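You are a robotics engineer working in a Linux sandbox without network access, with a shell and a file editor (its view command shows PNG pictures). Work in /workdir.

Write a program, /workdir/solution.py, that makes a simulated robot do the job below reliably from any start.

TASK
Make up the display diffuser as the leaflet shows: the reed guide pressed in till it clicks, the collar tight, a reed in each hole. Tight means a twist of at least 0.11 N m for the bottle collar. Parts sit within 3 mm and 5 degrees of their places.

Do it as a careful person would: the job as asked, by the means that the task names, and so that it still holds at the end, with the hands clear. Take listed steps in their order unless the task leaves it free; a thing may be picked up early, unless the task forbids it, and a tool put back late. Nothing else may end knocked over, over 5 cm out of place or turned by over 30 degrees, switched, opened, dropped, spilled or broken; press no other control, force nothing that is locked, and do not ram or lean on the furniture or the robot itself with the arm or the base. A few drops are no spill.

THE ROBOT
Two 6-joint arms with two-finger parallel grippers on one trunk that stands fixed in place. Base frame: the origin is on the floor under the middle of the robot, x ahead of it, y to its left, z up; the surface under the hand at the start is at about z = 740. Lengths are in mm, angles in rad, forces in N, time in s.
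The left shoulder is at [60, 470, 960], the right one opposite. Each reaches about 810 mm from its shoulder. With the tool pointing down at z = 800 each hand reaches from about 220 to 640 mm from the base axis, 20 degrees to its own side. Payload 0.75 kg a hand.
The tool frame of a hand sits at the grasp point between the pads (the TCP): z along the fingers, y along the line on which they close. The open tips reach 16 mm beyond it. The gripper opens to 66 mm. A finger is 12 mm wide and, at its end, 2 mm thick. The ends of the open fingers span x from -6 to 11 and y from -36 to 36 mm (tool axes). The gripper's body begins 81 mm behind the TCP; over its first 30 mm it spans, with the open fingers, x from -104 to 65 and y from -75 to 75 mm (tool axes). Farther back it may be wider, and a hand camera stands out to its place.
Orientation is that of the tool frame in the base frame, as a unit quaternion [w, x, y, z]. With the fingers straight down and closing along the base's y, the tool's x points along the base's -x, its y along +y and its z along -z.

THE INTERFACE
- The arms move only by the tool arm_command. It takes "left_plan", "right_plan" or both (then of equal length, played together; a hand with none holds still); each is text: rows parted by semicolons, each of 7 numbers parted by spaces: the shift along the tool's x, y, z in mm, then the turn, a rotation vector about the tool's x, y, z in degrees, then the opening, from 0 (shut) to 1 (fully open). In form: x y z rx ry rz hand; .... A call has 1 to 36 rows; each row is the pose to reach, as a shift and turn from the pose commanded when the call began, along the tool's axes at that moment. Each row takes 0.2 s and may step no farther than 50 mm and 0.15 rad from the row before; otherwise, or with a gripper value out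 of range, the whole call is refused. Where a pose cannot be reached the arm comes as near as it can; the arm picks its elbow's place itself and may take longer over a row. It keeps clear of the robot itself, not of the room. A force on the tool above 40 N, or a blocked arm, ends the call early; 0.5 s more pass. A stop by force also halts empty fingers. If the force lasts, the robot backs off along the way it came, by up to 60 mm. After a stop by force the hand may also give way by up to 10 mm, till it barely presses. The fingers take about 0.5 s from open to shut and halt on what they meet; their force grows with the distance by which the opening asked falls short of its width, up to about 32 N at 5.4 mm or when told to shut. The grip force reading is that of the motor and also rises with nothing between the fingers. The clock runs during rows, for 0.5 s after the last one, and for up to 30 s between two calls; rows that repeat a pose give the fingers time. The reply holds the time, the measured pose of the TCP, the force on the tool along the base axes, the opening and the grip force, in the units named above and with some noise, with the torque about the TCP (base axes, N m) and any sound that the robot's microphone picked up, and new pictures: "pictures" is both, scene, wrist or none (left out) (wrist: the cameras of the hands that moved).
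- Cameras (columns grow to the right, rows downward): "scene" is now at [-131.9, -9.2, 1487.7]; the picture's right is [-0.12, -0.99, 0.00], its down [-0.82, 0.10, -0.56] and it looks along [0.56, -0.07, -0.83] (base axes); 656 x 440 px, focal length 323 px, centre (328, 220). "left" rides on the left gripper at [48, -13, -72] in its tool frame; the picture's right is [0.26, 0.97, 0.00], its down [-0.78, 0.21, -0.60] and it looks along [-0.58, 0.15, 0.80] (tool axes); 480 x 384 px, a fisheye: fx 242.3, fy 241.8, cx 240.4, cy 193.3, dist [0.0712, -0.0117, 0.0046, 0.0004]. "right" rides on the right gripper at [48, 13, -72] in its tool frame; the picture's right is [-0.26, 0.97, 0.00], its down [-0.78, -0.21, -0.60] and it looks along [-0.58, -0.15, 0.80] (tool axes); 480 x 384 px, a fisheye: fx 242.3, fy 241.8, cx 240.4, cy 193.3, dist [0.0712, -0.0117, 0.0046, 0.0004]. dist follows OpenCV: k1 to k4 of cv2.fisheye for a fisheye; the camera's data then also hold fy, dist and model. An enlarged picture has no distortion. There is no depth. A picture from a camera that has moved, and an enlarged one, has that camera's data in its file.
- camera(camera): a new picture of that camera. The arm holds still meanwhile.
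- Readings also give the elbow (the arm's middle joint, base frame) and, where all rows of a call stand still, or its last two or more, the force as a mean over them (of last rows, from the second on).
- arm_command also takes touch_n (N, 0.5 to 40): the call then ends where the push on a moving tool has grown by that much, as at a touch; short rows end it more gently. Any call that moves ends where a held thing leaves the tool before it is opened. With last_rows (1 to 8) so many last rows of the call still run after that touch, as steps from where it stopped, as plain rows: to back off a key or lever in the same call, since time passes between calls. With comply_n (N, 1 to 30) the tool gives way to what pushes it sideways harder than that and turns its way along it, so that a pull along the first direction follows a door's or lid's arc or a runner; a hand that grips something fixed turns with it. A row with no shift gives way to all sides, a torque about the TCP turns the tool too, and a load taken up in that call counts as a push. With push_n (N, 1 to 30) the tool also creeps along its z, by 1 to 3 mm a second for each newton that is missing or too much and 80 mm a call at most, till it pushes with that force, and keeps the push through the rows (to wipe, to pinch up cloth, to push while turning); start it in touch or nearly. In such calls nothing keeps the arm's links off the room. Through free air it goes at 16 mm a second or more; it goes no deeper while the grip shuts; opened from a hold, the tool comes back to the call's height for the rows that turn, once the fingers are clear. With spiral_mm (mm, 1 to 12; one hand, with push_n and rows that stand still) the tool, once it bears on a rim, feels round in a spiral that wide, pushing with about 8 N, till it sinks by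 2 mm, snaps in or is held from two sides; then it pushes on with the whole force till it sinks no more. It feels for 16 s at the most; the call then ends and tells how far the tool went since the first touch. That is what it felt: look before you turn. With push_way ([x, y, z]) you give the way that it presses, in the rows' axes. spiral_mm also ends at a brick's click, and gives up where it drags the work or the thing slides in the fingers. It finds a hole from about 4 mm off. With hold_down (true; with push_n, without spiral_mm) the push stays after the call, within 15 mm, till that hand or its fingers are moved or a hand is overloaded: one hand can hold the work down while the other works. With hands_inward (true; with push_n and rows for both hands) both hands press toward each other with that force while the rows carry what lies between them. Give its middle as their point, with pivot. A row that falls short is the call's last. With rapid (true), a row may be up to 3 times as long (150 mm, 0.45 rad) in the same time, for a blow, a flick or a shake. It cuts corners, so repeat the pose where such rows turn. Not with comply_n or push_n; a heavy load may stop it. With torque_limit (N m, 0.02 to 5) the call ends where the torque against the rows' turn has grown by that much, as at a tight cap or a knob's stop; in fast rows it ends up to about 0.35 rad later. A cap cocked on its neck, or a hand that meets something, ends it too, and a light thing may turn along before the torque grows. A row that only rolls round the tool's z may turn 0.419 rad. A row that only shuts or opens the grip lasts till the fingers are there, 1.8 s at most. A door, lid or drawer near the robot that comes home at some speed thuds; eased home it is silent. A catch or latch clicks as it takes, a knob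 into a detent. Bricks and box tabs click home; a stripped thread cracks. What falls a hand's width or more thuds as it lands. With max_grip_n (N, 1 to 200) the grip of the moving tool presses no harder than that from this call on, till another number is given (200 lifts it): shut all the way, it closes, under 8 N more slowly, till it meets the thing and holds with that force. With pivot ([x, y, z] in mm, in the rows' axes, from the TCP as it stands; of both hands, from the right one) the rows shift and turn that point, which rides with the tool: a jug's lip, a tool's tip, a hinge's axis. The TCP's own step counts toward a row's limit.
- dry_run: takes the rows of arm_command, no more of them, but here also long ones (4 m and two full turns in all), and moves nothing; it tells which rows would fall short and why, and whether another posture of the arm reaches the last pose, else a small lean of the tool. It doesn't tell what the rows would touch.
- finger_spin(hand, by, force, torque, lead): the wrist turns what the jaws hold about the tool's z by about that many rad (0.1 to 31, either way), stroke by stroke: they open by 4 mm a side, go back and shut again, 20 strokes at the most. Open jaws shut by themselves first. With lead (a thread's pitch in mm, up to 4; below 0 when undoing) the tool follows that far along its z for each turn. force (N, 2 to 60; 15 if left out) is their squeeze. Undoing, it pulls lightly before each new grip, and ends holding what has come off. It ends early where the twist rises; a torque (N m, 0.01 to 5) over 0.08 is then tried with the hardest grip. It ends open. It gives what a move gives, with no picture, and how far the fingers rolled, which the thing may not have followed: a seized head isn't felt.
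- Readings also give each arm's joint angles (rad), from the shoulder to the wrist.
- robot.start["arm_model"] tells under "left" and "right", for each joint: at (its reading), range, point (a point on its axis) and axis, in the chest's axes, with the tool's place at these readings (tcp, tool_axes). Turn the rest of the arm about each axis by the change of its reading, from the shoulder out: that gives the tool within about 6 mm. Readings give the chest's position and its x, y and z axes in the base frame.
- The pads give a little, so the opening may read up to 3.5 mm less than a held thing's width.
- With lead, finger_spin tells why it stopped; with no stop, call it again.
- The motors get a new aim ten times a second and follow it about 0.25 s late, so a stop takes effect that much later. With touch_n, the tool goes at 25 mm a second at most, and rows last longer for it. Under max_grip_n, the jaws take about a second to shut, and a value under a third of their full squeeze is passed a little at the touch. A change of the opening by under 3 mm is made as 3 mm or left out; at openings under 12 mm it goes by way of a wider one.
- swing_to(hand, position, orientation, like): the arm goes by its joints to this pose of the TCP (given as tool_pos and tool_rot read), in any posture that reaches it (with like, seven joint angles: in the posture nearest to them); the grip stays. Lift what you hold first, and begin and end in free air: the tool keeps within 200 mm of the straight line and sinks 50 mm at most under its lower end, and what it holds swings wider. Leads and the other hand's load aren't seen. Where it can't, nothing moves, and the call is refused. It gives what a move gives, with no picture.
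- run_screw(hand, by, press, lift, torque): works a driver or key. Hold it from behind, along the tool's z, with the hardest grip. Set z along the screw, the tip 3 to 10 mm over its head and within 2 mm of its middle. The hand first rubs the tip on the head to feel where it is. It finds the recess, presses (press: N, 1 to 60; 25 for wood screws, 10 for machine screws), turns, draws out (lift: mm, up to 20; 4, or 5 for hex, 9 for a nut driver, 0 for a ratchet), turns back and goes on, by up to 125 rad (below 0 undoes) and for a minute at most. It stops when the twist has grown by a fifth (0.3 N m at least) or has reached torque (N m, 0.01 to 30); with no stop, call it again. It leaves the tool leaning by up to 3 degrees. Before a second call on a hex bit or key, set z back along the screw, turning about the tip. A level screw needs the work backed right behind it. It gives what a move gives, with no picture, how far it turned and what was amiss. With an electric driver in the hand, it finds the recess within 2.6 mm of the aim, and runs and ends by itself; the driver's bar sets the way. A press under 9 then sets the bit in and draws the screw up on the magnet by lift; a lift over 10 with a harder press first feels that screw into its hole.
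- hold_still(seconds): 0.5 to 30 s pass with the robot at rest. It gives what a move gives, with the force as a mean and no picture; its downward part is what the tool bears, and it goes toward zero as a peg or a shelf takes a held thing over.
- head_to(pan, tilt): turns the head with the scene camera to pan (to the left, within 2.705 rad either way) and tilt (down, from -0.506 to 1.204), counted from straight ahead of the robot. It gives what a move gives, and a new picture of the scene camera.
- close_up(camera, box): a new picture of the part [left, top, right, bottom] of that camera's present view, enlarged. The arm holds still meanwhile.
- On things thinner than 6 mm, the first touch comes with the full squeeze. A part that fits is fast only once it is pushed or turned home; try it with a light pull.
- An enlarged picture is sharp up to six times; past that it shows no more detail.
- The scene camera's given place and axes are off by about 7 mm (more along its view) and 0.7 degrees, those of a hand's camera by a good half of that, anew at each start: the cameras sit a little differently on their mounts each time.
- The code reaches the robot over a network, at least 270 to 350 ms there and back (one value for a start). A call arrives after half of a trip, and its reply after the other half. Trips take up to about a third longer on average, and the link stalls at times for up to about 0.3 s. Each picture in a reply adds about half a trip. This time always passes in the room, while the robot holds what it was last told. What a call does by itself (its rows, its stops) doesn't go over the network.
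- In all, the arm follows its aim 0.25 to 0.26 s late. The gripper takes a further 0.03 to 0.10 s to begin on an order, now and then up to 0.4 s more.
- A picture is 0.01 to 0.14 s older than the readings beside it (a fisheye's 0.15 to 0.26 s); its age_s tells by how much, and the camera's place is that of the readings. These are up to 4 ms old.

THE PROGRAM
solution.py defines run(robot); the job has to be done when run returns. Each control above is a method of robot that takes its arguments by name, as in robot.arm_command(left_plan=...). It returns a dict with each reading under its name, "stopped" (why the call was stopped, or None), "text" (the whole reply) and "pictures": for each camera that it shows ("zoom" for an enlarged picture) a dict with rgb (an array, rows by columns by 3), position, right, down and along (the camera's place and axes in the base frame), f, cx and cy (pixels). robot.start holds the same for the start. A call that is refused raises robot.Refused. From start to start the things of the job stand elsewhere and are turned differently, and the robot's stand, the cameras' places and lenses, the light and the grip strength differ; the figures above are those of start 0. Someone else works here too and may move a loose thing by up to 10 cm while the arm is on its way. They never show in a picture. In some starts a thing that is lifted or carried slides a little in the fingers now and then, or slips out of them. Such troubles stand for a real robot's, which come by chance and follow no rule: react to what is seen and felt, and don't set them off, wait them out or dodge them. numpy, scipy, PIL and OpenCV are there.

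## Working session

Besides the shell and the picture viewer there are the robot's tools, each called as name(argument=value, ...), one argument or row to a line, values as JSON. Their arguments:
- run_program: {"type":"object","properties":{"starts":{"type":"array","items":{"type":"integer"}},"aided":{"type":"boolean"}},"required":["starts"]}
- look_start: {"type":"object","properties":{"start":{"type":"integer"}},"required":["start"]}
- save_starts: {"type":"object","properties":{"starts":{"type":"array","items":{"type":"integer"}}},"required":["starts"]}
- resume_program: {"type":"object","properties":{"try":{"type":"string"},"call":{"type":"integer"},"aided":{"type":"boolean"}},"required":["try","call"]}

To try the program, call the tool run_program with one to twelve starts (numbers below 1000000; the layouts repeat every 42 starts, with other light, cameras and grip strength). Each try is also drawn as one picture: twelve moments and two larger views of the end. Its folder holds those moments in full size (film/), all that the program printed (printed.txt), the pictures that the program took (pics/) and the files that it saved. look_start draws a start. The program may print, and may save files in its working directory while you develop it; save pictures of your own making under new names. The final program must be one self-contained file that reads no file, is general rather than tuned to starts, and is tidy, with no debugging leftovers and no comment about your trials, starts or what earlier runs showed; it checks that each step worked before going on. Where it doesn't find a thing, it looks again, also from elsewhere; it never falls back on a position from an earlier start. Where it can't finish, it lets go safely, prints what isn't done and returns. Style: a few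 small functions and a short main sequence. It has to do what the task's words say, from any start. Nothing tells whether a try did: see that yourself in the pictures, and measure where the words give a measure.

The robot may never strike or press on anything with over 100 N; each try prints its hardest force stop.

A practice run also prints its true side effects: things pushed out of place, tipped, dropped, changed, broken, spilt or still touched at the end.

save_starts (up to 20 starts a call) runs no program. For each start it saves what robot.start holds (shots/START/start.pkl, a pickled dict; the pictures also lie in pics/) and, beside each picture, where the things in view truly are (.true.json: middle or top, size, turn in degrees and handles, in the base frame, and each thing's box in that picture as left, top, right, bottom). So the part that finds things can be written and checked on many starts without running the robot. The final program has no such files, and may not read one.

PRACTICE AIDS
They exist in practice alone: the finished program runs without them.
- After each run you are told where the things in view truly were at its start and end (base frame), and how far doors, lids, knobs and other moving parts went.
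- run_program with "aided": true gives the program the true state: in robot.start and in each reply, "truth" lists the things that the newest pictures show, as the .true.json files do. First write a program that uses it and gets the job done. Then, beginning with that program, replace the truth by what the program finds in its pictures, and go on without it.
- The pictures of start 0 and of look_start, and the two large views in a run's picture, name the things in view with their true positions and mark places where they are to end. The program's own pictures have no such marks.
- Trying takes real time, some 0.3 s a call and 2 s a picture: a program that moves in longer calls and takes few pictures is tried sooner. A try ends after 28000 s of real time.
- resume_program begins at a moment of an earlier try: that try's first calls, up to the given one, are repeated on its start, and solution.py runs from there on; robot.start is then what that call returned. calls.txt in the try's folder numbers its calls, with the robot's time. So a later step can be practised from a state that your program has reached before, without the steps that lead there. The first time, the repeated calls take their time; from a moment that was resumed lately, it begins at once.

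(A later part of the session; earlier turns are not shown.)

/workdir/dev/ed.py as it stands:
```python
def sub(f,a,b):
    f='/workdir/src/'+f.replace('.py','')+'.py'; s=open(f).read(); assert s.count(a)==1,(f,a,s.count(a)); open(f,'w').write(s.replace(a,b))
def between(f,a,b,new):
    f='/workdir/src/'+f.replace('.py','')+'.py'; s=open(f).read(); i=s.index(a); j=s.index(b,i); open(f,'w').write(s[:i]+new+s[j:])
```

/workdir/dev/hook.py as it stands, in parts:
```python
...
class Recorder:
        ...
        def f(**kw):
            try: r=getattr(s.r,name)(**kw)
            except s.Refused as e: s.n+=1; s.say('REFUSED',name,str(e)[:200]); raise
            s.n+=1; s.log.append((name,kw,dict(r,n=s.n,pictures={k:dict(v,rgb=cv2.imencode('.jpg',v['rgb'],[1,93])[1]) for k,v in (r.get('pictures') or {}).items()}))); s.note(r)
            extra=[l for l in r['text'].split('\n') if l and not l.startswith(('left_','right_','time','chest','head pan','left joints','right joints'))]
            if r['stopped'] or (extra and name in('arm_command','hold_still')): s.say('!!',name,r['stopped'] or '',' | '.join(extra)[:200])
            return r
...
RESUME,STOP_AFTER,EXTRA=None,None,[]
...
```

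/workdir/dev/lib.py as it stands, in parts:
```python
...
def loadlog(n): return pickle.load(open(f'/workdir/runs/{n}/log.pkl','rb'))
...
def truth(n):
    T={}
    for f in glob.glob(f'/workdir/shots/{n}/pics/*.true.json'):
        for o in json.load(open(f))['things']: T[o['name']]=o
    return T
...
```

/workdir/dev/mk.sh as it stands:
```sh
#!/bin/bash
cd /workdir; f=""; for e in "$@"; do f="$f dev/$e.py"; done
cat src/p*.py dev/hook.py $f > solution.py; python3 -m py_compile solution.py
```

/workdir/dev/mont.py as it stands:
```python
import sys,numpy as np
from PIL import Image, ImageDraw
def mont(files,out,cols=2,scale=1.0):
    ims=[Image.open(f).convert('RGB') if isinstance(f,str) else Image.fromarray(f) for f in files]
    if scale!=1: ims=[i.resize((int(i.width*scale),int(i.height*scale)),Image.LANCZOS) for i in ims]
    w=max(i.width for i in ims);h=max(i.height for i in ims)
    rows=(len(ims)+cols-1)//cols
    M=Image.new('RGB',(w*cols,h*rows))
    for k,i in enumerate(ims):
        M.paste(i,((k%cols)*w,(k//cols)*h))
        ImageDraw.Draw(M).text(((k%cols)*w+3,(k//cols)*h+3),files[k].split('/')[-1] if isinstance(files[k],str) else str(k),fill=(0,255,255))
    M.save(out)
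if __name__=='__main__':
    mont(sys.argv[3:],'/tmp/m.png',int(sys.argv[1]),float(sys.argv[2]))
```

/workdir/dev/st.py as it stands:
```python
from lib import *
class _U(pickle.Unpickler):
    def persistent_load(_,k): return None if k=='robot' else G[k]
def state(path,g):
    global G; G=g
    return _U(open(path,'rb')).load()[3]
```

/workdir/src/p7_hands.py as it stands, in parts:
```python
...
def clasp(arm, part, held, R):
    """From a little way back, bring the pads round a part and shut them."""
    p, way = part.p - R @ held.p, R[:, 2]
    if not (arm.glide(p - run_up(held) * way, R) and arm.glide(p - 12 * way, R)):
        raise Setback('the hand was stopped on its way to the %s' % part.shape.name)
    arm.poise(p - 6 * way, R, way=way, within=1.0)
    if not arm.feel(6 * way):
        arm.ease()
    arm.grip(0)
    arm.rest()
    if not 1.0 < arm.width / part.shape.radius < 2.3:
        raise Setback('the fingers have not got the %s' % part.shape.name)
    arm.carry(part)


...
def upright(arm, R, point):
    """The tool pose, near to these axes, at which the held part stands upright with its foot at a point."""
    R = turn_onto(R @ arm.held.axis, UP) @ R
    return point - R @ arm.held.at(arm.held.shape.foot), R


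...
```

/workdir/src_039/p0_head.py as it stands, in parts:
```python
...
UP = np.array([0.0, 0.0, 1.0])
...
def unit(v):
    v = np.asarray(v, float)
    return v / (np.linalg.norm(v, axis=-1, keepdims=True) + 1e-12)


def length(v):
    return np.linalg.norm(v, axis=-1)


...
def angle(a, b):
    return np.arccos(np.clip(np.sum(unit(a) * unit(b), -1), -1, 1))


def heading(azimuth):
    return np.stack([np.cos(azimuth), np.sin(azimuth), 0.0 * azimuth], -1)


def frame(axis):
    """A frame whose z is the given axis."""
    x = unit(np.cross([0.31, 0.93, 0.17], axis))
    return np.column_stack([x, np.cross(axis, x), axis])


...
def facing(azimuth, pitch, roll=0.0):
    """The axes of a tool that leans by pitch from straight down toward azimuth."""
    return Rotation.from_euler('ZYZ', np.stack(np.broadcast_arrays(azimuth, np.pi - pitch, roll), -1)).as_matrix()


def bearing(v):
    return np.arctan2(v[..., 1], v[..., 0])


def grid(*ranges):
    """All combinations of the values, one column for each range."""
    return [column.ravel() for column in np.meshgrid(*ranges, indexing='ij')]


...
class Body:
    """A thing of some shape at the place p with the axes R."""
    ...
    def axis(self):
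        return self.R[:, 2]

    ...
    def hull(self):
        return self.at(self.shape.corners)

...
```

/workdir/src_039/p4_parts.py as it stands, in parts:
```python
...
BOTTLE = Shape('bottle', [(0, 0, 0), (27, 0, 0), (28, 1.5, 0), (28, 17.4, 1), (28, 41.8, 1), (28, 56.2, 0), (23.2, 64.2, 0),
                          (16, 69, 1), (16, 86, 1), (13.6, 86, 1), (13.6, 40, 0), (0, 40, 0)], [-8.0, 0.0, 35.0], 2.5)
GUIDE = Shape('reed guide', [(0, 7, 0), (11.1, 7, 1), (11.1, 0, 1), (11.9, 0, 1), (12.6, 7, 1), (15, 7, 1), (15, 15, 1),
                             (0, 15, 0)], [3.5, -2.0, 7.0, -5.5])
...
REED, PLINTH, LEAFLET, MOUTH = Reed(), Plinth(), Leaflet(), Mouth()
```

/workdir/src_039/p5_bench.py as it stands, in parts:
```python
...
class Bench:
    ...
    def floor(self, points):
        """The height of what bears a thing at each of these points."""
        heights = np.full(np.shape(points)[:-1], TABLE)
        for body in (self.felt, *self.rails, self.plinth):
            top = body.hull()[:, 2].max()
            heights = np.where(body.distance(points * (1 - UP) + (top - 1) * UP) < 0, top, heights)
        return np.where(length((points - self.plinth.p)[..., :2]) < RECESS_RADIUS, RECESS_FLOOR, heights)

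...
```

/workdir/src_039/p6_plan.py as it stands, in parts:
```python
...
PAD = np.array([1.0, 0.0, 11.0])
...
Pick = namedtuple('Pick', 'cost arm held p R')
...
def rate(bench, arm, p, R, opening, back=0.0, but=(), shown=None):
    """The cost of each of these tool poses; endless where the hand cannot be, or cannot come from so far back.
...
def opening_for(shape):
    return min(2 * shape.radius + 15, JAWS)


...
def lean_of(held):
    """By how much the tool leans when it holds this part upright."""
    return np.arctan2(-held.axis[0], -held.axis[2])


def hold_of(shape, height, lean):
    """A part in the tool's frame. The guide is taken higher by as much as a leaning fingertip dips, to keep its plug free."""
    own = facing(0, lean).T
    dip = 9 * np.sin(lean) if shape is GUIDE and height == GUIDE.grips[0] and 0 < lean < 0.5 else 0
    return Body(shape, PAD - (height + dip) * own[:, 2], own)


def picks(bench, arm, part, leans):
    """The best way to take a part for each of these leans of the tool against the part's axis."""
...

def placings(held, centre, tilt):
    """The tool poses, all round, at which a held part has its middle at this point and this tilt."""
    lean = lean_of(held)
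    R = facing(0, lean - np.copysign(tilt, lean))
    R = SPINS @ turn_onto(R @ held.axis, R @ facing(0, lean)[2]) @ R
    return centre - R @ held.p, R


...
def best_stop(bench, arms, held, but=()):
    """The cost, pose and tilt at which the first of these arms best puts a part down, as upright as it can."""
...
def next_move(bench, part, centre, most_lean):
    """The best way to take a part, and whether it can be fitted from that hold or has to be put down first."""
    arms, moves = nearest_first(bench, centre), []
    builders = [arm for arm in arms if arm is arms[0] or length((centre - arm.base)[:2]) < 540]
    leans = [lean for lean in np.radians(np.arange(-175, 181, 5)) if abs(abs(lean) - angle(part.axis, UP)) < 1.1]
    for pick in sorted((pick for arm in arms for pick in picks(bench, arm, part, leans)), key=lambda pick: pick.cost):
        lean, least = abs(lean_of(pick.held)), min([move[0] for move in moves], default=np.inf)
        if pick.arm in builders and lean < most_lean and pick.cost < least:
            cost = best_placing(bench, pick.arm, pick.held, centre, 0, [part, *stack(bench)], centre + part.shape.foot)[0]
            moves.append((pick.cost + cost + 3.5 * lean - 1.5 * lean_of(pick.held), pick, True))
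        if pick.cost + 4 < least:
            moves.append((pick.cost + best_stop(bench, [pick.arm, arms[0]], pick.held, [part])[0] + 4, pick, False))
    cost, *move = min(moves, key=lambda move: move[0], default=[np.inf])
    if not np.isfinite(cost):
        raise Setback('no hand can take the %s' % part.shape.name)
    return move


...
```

```bash
cat /tmp/bash_jobs.1000/98e249c6263f/stdout; top -bn1 | head -12
```

```text
2
[711.76 -42.51 740.01] [478.  38.   0.] [array([ 62.43, 460.65, 960.71]), array([  53.93, -483.66,  959.14])]
top - 00:57:29 up 1 day, 53 min,  0 users,  load average: 1.88, 1.99, 1.80
Tasks: 85 total, 2 running, 83 sleep, 0 d-sleep, 0 stopped, 0 zombie
%Cpu(s): 41.5 us,  7.3 sy,  0.0 ni, 48.8 id,  0.0 wa,  0.0 hi,  0.0 si,  2.4 st 
MiB Mem :   3984.7 total,   3306.5 free,    493.3 used,    466.2 buff/cache     
MiB Swap:      0.0 total,      0.0 free,      0.0 used.   3491.4 avail Mem 

  PID USER      PR  NI    VIRT    RES    SHR S  %CPU  %MEM     TIME+ COMMAND
15010 agent     20   0  487884  77016  15980 R  94.0   1.9  16:44.22 python3.13
    1 root      10 -10   67656  14872   9928 S   0.0   0.4   6:31.59 process_a+
    2 root      20   0       0      0      0 S   0.0   0.0   0:00.01 kthreadd
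    3 root      20   0       0      0      0 S   0.0   0.0   0:00.00 pool_work+
    4 root       0 -20       0      0      0 I   0.0   0.0   0:00.00 kworker/R+
```

```bash
sleep 5; cat /tmp/bash_jobs.1000/98e249c6263f/stdout; kill -- -$(cat /tmp/bash_jobs.1000/98e249c6263f/pid); cd /workdir/dev; cat > t78.py <<'E'
from lib import *
import st, lib
bench=st.state('/workdir/runs/047_start182/state_201.pkl',vars(lib))
P0=dict(bench.parts); g=P0[GUIDE]; print('axis at start',g.axis)
L=loadlog('047_start182'); f=[x[2] for x in L if x[0]=='mark' and x[2]['name']=='reed guide' and x[2]['who']=='make_out' and x[2]['p'][0]>650][0]; print(f['p'],f['R'][:,2])
arm=bench.arms[1]
for far in (560,600,640,680,720,760):
  row=[]
  for rel in range(0,181,30):
    b=0.55; p=arm.base*[1,1,0]+far*heading(b); R=frame(heading(b+np.radians(rel))); p[2]=bench.floor(p)+15
    part=Body(GUIDE,p,R); bench.parts={GUIDE:part}; bench.leaflet.p[0]=900
    leans=[l for l in np.radians(np.arange(-175,181,10)) if abs(abs(l)-angle(part.axis,UP))<1.1]
    row.append(min([k.cost for k in picks(bench,arm,part,leans)],default=np.inf))
  print(far,np.round(row,1))
for n in range(20):
    try: T=truth(n)
    except Exception: continue
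    s=''
    for k in ('diffuser bottle','reed guide','bottle collar'):
        if k in T:
            c=np.array(T[k]['centre']); s+=' %s %4.0f t%3d'%(k[-6:],min(length(c[:2]-[60,y]) for y in (470,-470)),T[k]['tilt'])
    print(n,s)
E
time python3 t78.py
```

```text
2
[711.76 -42.51 740.01] [478.  38.   0.] [array([ 62.43, 460.65, 960.71]), array([  53.93, -483.66,  959.14])]
axis at start [0.98 0.18 0.01]
[660.22 -85.38 755.71] [-0.99  0.17 -0.01]
560 [0.9 0.6 1.  3.5 3.6 2.3 1.2]
600 [0.7 0.9 1.4 2.1 1.4 0.9 0.7]
640 [1.3 1.6 3.3 5.  3.4 1.5 1.2]
680 [ 1.4  1.9 24.5 30.7 24.4  2.2  1.2]
720 [ 3.3 24.7  inf  inf  inf 24.   2.2]
760 [inf inf inf inf inf inf inf]
0  bottle  450 t  0  guide  400 t  0 collar  403 t  0
1  bottle  500 t  0  guide  311 t  5 collar  373 t  0
2  bottle  566 t  0  guide  456 t  0 collar  433 t  0
3  bottle  432 t  0  guide  390 t  0 collar  263 t 18
4  bottle  575 t  0  guide  427 t  5 collar  452 t  0
5  bottle  525 t 90  guide  613 t  0 collar  573 t 23
6  bottle  492 t 15  guide  450 t  0 collar  330 t  0
7  bottle  557 t 15  guide  342 t  0 collar  370 t  0
8  bottle  477 t  0  guide  589 t180 collar  327 t  0
9  bottle  551 t 13  guide  632 t180 collar  488 t  0
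10  bottle  458 t  0  guide  337 t 71 collar  490 t 15
11  bottle  509 t  0  guide  458 t  0 collar  385 t  0
12  bottle  616 t 14  guide  574 t  0 collar  455 t  0
13  bottle  560 t  0  guide  665 t  0 collar  471 t  0
14  bottle  558 t  0  guide  692 t 90 collar  322 t  0
15  bottle  601 t 15  guide  480 t  0 collar  315 t  0
16  bottle  490 t 16  guide  419 t  0 collar  344 t  0
17  bottle  534 t  0  guide  359 t  0 collar  415 t  0
18  bottle  528 t  0  guide  468 t  0 collar  485 t 24
19  bottle  516 t  0  guide  446 t  0 collar  473 t  0
real	0m5.214s
user	0m4.868s
sys	0m0.263s
```

```bash
cd /workdir/dev; python3 - <<'E'
from ed import sub
sub('p6_plan','''    """By how much the tool leans when it holds this part upright."""
    return np.arctan2(-held.axis[0], -held.axis[2])
''','''    """By how much the tool leans when it holds this part upright."""
    return np.arctan2(-held.axis[0], -held.axis[2]) if abs(held.axis[1]) < 0.8 else np.pi / 2
''')
sub('p6_plan','''def placings(held, centre, tilt):''','''def face_picks(bench, arm, part):
    """The best way to take a small part that lies on its side by its faces: a last resort, to bring it nearer."""
    if part.shape is BOTTLE or abs(part.axis[2]) > 0.4:
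        return []
    across, swing, lean = grid((-np.pi / 2, np.pi / 2), (0, -0.3, 0.3), np.arange(0, 1.1, 0.1))
    R = facing(bearing(part.axis) + across + swing, lean)
    p = part.p - R @ PAD
    cost = rate(bench, arm, p, R, opening_for(part.shape), 45, [part]) + 3 * np.abs(swing) + 6
    best = cost.argmin()
    return [Pick(cost[best], arm, Body(part.shape, PAD, R[best].T @ part.R), p[best], R[best])]


def placings(held, centre, tilt):''')
sub('p6_plan','''    for pick in sorted((pick for arm in arms for pick in picks(bench, arm, part, leans)), key=lambda pick: pick.cost):
''','''    options = [pick for arm in arms for pick in picks(bench, arm, part, leans) + face_picks(bench, arm, part)]
    for pick in sorted(options, key=lambda pick: pick.cost):
''')
sub('p7_hands','''    if not 1.0 < arm.width / part.shape.radius < 2.3:''','''    if not 0.5 < arm.width / np.ptp(held.hull()[:, 1]) < 1.15:''')
E
cat > t79.py <<'E'
from lib import *
import st, lib
bench=st.state('/workdir/runs/047_start182/state_201.pkl',vars(lib))
arm=bench.arms[1]
part=Body(GUIDE,[660.2,-85.4,755.7],frame(unit([-0.99,0.17,-0.01]))); bench.parts[GUIDE]=part
print([(k.cost,k.R[:,2]) for a in bench.arms for k in face_picks(bench,a,part)])
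try:
    t=time.time(); pick,direct=next_move(bench,part,bench.plinth.p+86*UP,0.45); print(pick.cost,pick.R[:,2],direct,time.time()-t, best_stop(bench,[pick.arm,bench.arms[0]],pick.held,[part]))
except Setback as e: print(e)
bench.leaflet.p[0]=900
for far in (600,640,680,720,740,760):
  row=[]
  for rel in range(0,181,30):
    b=0.55; p=arm.base*[1,1,0]+far*heading(b); R=frame(heading(b+np.radians(rel))); p[2]=bench.floor(p)+15
    part=Body(GUIDE,p,R); bench.parts={GUIDE:part}
    row.append(min([k.cost for k in face_picks(bench,arm,part)],default=np.inf))
  print(far,np.round(row,1))
print(np.ptp(hold_of(REED,92.,1.2).hull()[:,1]),np.ptp(hold_of(GUIDE,3.5,0.2).hull()[:,1]))
E
python3 t79.py
```

```text
[(np.float64(inf), array([ 0.,  0., -1.])), (np.float64(inf), array([ 0.,  0., -1.]))]
no hand can take the reed guide
600 [9.7 7.6 7.  6.7 6.8 7.5 9.7]
640 [inf 8.8 7.3 7.3 7.9 9.2 inf]
680 [inf inf 8.2 7.3 7.8 inf inf]
720 [ inf  inf 10.4  8.4 10.3  inf  inf]
740 [inf inf inf inf inf inf inf]
760 [inf inf inf inf inf inf inf]
3.0 29.999999999999996
```

```bash
cd /workdir/dev; python3 - <<'E'
from ed import sub
sub('p6_plan','''    across, swing, lean = grid((-np.pi / 2, np.pi / 2), (0, -0.3, 0.3), np.arange(0, 1.1, 0.1))
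''','''    across, swing, lean = grid((-np.pi / 2, np.pi / 2), np.arange(-0.6, 0.61, 0.15), np.arange(0, 1.1, 0.05))
''')
sub('p6_plan','''Body(part.shape, PAD, R[best].T @ part.R), p[best], R[best])]''','''Body(part.shape, PAD, frame([0, 1.0, 0])), p[best], R[best])]''')
sub('p7_hands','''    if not 0.5 < arm.width / np.ptp(held.hull()[:, 1]) < 1.15:''','''    if not np.ptp(held.hull()[:, 1]) / 2 < arm.width < 2.3 * part.shape.radius:''')
E
python3 t79.py; grep -n "def search_again" -A12 ../src/p1_view.py; cat > x6.py <<'E'

RESUME='/workdir/runs/047_start182/state_201.pkl'; STOP_AFTER='seat_guide'
E
./mk.sh x6
```

```text
[(np.float64(inf), array([ 0.,  0., -1.])), (np.float64(11.201509853068139), array([ 0.55,  0.56, -0.62]))]
11.201509853068139 [ 0.55  0.56 -0.62] False 0.4158785343170166 (np.float64(8.166755090108593), array([338.38, -21.08, 766.  ]), array([[-0.38, -0.92,  0.  ],
       [-0.92,  0.38,  0.  ],
       [-0.  , -0.  , -1.  ]]))
600 [9.1 7.6 7.  6.7 6.8 7.5 9.1]
640 [11.2  8.8  7.3  7.3  7.8  9.2 11.2]
680 [inf 9.7 8.1 7.3 7.8 9.4 inf]
720 [inf inf 9.9 8.4 9.8 inf inf]
740 [inf inf inf inf inf inf inf]
760 [inf inf inf inf inf inf inf]
3.0 29.999999999999996
203:def search_again(views, body, sunk=6):
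204-    """Find a body close to where it is thought to be, unless it is plainly seen to have tipped, or sunk by up to so much."""
205-    steps = np.arange(-6, 6.1, 1.5)
206-    tipped = [Body(body.shape, body.p, body.R @ R) for R in ANY_AXES if R[2, 2] > 0.7]
207-    other = search(views, tipped, box(steps, steps, np.arange(-sunk, 6.1, 1.5)), 1.2, [2, 2, 2, 0.1, 0.1, 0.1], 10)
208-    near, far = (search_near(views, guess, 4, 0.05) for guess in (body, other))
209-    alike = angle(far.axis, body.axis) < 0.15 and length(far.p - body.p) < 6
210-    return far if worth(far) > worth(near) + (0.3 if alike else 1.6) else near
```

resume_program(
  try="047_start182",
  call=201,
  aided=true,
)

```text
start 182: the program ran to its end; ended at 827 s after 210 calls; force stops 0; side effects: none; picture: runs/048_start182/film.png
truly, at the start (base frame, mm): diffuser bottle middle [557.0, 217.0, 792.0], turned -102.0 degrees; diffuser reed middle [436.0, -140.0, 762.0], turned 180.0 degrees; diffuser reed middle [458.0, -140.0, 762.0], turned 180.0 degrees; diffuser reed middle [480.0, -140.0, 762.0], turned 180.0 degrees; diffuser reed middle [502.0, -140.0, 762.0], turned 180.0 degrees; diffuser reed middle [524.0, -140.0, 762.0], turned 180.0 degrees; reed guide middle [595.0, -31.0, 754.0], turned -80.0 degrees; bottle collar middle [333.0, 300.0, 752.0], turned 119.0 degrees; teak plinth middle [490.0, 70.0, 761.0], turned -90.0 degrees; diffuser parts board middle [480.0, 50.0, 751.0], turned -90.0 degrees
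truly, at the end (base frame, mm): diffuser bottle middle [490.0, 69.0, 798.0], turned -106.0 degrees; diffuser reed middle [436.0, -140.0, 762.0], turned 180.0 degrees; diffuser reed middle [458.0, -140.0, 762.0], turned 180.0 degrees; diffuser reed middle [480.0, -140.0, 762.0], turned 180.0 degrees; diffuser reed middle [502.0, -140.0, 762.0], turned 180.0 degrees; diffuser reed middle [524.0, -140.0, 762.0], turned 180.0 degrees; reed guide middle [490.0, 69.0, 842.0], turned 5.0 degrees; bottle collar middle [333.0, 300.0, 752.0], turned 119.0 degrees; teak plinth middle [490.0, 69.0, 761.0], turned -90.0 degrees; diffuser parts board middle [480.0, 50.0, 751.0], turned -90.0 degrees; diffuser leaflet middle [804.0, -25.0, 873.0], turned -86.0 degrees
/workdir/runs/047_start182/state_201.pkl 0.04999999999999545
t446 Setback: the reed guide is no longer where it was
t=826 calls 411 guide 412
```

```bash
cd /workdir; grep -v -E "make_out|travel|grip\(" runs/048_start182/trace.txt | cut -c1-190 | tail -62
```

```text
 331  707.4   clasp(left, reed guide@[499.4 271.4 758.2] tilt 0.2 m5.2 s0.92 n74, reed guide@[ 3.9 12.  16. ] tilt 170.0, z[ 0.15 -0.08 -0.98])
 334  712.5    poise left tries 1 miss [-0.55  0.65 -0.33] F [-4.8  1.2  1.2] q [-0.43  0.6   1.7   0.02  0.65  0.09]
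 338  716.6    feel(left, [ 0.9 -0.5 -5.9]) -> True
 338  716.6     went [ 1.11 -0.55 -5.72] F [-3.9  1.3  1.6] w 45.0
 343  722.4   fit search_again 1 reed guide@[491.7 274.5 795.4] tilt 0.7 m2.4 s0.78 n54 d [0.  0.4 0.3] TRUE [492.0, 274.0, 794.0] tilt 1 yaw -2.0 0.4s
 343  722.4   fit search_again 1 reed guide@[491.7 274.5 795.3] tilt 0.7 m2.5 s0.78 n54 d [0.1 0.4 0.3] TRUE [492.0, 274.0, 794.0] tilt 1 yaw -2.0 0.2s
 343  722.4   fit search_again 1 reed guide@[491.7 274.5 795.3] tilt 0.7 m2.4 s0.78 n54 d [ 0.  0. -0.] TRUE [492.0, 274.0, 794.0] tilt 1 yaw -2.0 0.3s
 343  722.4  = check_grip True
 343  722.4 = fetch left
 343  722.4 lower_into(left, bottle@[490.3  68.7 799. ] tilt 0.0, 43.00, 6, 2)
 346  733.1  anchored(left, left, bottle@[490.3  68.7 799. ] tilt 0.0, [487.9  57.  831.8], 91.31, [])
 349  734.9   fit misplacement 1 bottle@[490.2  68.6 799. ] tilt 0.0 m3.6 s0.76 n184 d [-0.1 -0.1 -0. ] TRUE [490.0, 68.0, 798.0] tilt 0 yaw -106.0 0.2s
 349  734.9   fit misplacement 1 plinth@[490.2  69.3 756.2] tilt 0.0 m3.0 s0.97 n105 d [-0.1 -0.2  0.2] TRUE [490.0, 69.0, 761.0] tilt 0 yaw -90.0 0.1s
 349  734.9   fit misplacement 1 bottle@[489.9  68.7 799. ] tilt 0.0 m3.2 s0.78 n162 d [-0.4  0.1 -0. ] TRUE [490.0, 68.0, 798.0] tilt 0 yaw -106.0 0.1s
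 349  734.9  = anchored []
 349  734.9  fit search_again 2 reed guide@[490.2  69.3 864.3] tilt 0.4 m3.4 s0.80 n81 d [ 0.2 -0.  -0.2] TRUE [490.0, 69.0, 864.0] tilt 0 yaw 3.0 0.5s
 349  734.9  fit search_again 2 reed guide@[489.9  69.4 864.6] tilt 0.8 m3.6 s0.78 n81 d [-0.1 -0.   0. ] TRUE [490.0, 69.0, 864.0] tilt 0 yaw 3.0 0.3s
 349  734.9  fit search_again 2 reed guide@[490.1  69.4 864.5] tilt 0.5 m3.5 s0.81 n81 d [-0.1  0.   0.1] TRUE [490.0, 69.0, 864.0] tilt 0 yaw 3.0 0.3s
 359  757.6  poise left tries 10 miss [ 0.51 -0.52  0.88] F [-1.2  1.9 -0.2] q [-0.79  0.82  0.94  0.11  1.21 -0.38]
 359  757.6  anchored(left, left, bottle@[490.2  68.6 799. ] tilt 0.0, [488.5  56.4 827.2], 91.31, [])
 362  759.4   fit misplacement 1 bottle@[490.2  68.6 799. ] tilt 0.0 m3.2 s0.70 n172 d [-0. -0. -0.] TRUE [490.0, 68.0, 798.0] tilt 0 yaw -106.0 0.2s
 362  759.4   fit misplacement 1 plinth@[490.6  69.4 756. ] tilt 0.0 m2.8 s0.97 n103 d [ 0.3  0.  -0. ] TRUE [490.0, 69.0, 761.0] tilt 0 yaw -90.0 0.1s
 362  759.4   fit misplacement 1 bottle@[489.8  68.6 799. ] tilt 0.0 m3.4 s0.80 n157 d [-0.4  0.  -0. ] TRUE [490.0, 68.0, 798.0] tilt 0 yaw -106.0 0.2s
 362  759.4  = anchored []
 362  759.4  fit search_again 2 reed guide@[485.1  70.2 850.4] tilt 15.4 m2.7 s0.52 n110 d [-5.6  2.2 -4.8] TRUE [491.0, 68.0, 855.0] tilt 1 yaw 3.0 0.6s
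 362  759.4  fit search_again 2 reed guide@[491.   68.3 855.4] tilt 0.7 m3.6 s0.77 n79 d [0.2 0.2 0.1] TRUE [491.0, 68.0, 855.0] tilt 1 yaw 3.0 0.4s
 362  759.4  fit search_again 2 reed guide@[485.3  70.3 850.4] tilt 17.0 m2.5 s0.52 n108 d [ 0.1  0.1 -0. ] TRUE [491.0, 68.0, 855.0] tilt 1 yaw 3.0 0.4s
 367  772.1  poise left tries 5 miss [0.51 0.06 1.46] F [ 0.1 -0.2  2.2] q [-0.8   0.81  0.95  0.13  1.2  -0.4 ]
 378  783.2  feel(left, [ -0.  -0. -17.]) -> False
 378  783.2   went [  1.02  -1.56 -12.21] F [ 1.6 -2.4  9.2] w 28.6
 378  783.2 let_go(left)
 381  787.3 press_home(left, bottle@[490.2  68.6 799. ] tilt 0.0)
 384  793.2  height_on(left, reed guide, bottle@[490.2  68.6 799. ] tilt 0.0, 44.50)
 384  793.2   anchored(left, left, bottle@[490.2  68.6 799. ] tilt 0.0, [488.2  56.6 821.2], 91.31, [])
 387  795.0    fit misplacement 1 bottle@[490.3  68.5 799. ] tilt 0.0 m2.2 s0.64 n137 d [ 0.1 -0.1 -0. ] TRUE [490.0, 68.0, 798.0] tilt 0 yaw -106.0 0.2s
 387  795.0    fit misplacement 1 plinth@[491.   69.1 756.1] tilt 0.0 m2.5 s0.93 n90 d [ 0.6 -0.2  0.1] TRUE [491.0, 69.0, 761.0] tilt 0 yaw -90.0 0.1s
 387  795.0    fit misplacement 1 bottle@[489.9  68.8 799. ] tilt 0.0 m2.5 s0.76 n136 d [-0.4  0.3 -0. ] TRUE [490.0, 68.0, 798.0] tilt 0 yaw -106.0 0.1s
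 387  795.0   = anchored []
 387  795.0   fit search_again 2 reed guide@[490.   68.8 843.6] tilt 0.2 m8.0 s0.89 n152 d [-0.2  0.3  0.1] TRUE [490.0, 69.0, 843.0] tilt 0 yaw 5.0 0.6s
 387  795.0   fit search_again 2 reed guide@[490.   68.8 843.6] tilt 0.3 m8.1 s0.89 n152 d [-0.3  0.3  0.1] TRUE [490.0, 69.0, 843.0] tilt 0 yaw 5.0 0.4s
 387  795.0   fit search_again 2 reed guide@[490.   68.8 843.6] tilt 0.2 m8.1 s0.90 n152 d [-0.  0.  0.] TRUE [490.0, 69.0, 843.0] tilt 0 yaw 5.0 0.4s
 387  795.0  = height_on 44.58
 391  805.5  poise left tries 3 miss [ 1.09 -0.37 -0.75] F [-2.8  3.   0.1] q [-0.76  0.72  1.13  0.02  0.97  0.06]
 399  813.7  feel(left, [ -0.  -0. -14.]) -> False
 399  813.7   went [ 0.76 -0.55 -4.74] F [-0.7  0.7  5.2] w 0.0
 400  814.8  bear [494.24  65.41 868.22] F [ 2.9 -2.6  9.7] 
 401  815.8  bear [493.18  66.14 868.38] F [ 6.3 -4.6 10.3] 
 402  816.8  bear [492.64  66.67 868.3 ] F [ 4.5 -4.4 11.6] 
 403  817.8  bear [492.47  66.85 868.29] F [ 5.3 -4.  13. ] 
 404  818.8  bear [491.79  67.51 868.19] F [ 5.2 -3.6 14.3] 
 405  819.8  !! arm_command  heard: snap
 405  819.8  bear [490.84  68.2  867.61] F [ 1.9 -0.9 14.5]  snap
 408  824.2 height_on(left, reed guide, bottle@[490.3  68.5 799. ] tilt 0.0, 43.50)
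 408  824.2  anchored(left, left, bottle@[490.3  68.5 799. ] tilt 0.0, [488.3  56.5 820.8], 91.31, [])
 411  826.0   fit misplacement 1 bottle@[489.4  69.  799. ] tilt 0.0 m2.2 s0.64 n132 d [-0.9  0.4 -0. ] TRUE [490.0, 69.0, 798.0] tilt 0 yaw -106.0 0.2s
 411  826.0   fit misplacement 1 plinth@[490.3  69.4 755.9] tilt 0.0 m2.6 s0.98 n92 d [ 0.8 -0.4 -0.1] TRUE [490.0, 69.0, 761.0] tilt 0 yaw -90.0 0.1s
 411  826.0   fit misplacement 1 bottle@[488.4  69.6 799. ] tilt 0.0 m2.3 s0.67 n135 d [-1.   0.6 -0. ] TRUE [490.0, 69.0, 798.0] tilt 0 yaw -106.0 0.1s
 411  826.0  = anchored []
 411  826.0  fit search_again 2 reed guide@[489.2  69.1 842.6] tilt 0.2 m7.7 s0.90 n154 d [-0.2  0.1  0.1] TRUE [490.0, 69.0, 842.0] tilt 0 yaw 5.0 0.6s
 411  826.0  fit search_again 2 reed guide@[489.2  69.1 842.6] tilt 0.2 m7.6 s0.90 n154 d [-0.2  0.1  0.1] TRUE [490.0, 69.0, 842.0] tilt 0 yaw 5.0 0.4s
 411  826.0  fit search_again 2 reed guide@[489.2  69.1 842.6] tilt 0.2 m7.7 s0.90 n154 d [ 0.  0. -0.] TRUE [490.0, 69.0, 842.0] tilt 0 yaw 5.0 0.4s
 411  826.0 = height_on 43.61
```

```bash
cd /workdir; grep -E " take\(|put_down\(|check_grip |went|= locate|fit take|let_go" runs/048_start182/trace.txt | cut -c1-210 | head -24; dev/mk.sh
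```

```text
 201  413.9 = locate reed guide@[595.2 -31.3 755.1] tilt 89.3 m5.6 s0.63 n180
 201  413.9  = locate reed guide@[595.2 -31.3 755.1] tilt 89.3 m5.6 s0.63 n180
 201  413.9  take(pick(right cost 4.7 lean -120 grip 3.5), reed guide@[595.2 -31.3 755.1] tilt 89.3 m5.6 s0.63 n180)
 212  445.6   fit take 1 reed guide@[585.8 -38.  756.1] tilt 89.5 m-0.6 s0.09 n165 d [-9.4 -6.7  1. ] TRUE [663.0, -72.0, 754.0] tilt 90 yaw -100.0 0.3s
 239  515.7 = locate reed guide@[662.1 -73.7 755.6] tilt 90.5 m3.5 s0.71 n92
 239  515.7  = locate reed guide@[662.1 -73.7 755.6] tilt 90.5 m3.5 s0.71 n92
 239  515.7  take(pick(right cost 11.2 lean 90 grip 0.0), reed guide@[662.1 -73.7 755.6] tilt 90.5 m3.5 s0.71 n92)
 245  528.6   fit take 1 reed guide@[662.1 -73.3 755.5] tilt 90.4 m3.7 s0.70 n86 d [-0.1  0.4 -0.1] TRUE [663.0, -72.0, 754.0] tilt 90 yaw -100.0 0.3s
 254  543.0     went [ 3.66  3.37 -2.78] F [-7.5 -4.2  3.4] w 45.0
 259  549.9  = check_grip True
 259  549.9  put_down(right, left)
 270  574.4    went [ 0.47  0.48 -4.9 ] F [-1.6 -3.5  7.8] w 12.5
 270  574.4   let_go(right)
 278  586.8  = locate reed guide@[339.6 -13.5 756.3] tilt 90.0 m3.5 s0.76 n96
 278  586.8  take(pick(left cost 1.9 lean -45 grip 3.5), reed guide@[339.6 -13.5 756.3] tilt 90.0 m3.5 s0.76 n96)
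 290  628.4   fit take 1 reed guide@[339.8  -7.9 751.3] tilt 90.0 m4.3 s0.88 n67 d [ 0.2  5.6 -5. ] TRUE [340.0, -13.0, 754.0] tilt 90 yaw -112.0 0.3s
 299  642.5     went [ 4.15 -1.28 -3.85] F [-1.5  3.9  3.4] w 44.6
 304  648.6  = check_grip True
 304  648.6  put_down(left, left)
 317  680.0    went [ 0.43 -0.12 -3.64] F [-2.6  2.   6.4] w 29.0
 317  680.0   let_go(left)
 326  696.3  = locate reed guide@[499.8 270.4 758.3] tilt 0.4 m4.7 s1.00 n67
 326  696.3  take(pick(left cost 0.6 lean 10 grip 5.1), reed guide@[499.8 270.4 758.3] tilt 0.4 m4.7 s1.00 n67)
 331  707.4   fit take 1 reed guide@[499.4 271.4 758.2] tilt 0.2 m5.2 s0.92 n74 d [-0.4  1.  -0.1] TRUE [499.0, 271.0, 756.0] tilt 0 yaw -2.0 0.3s
```

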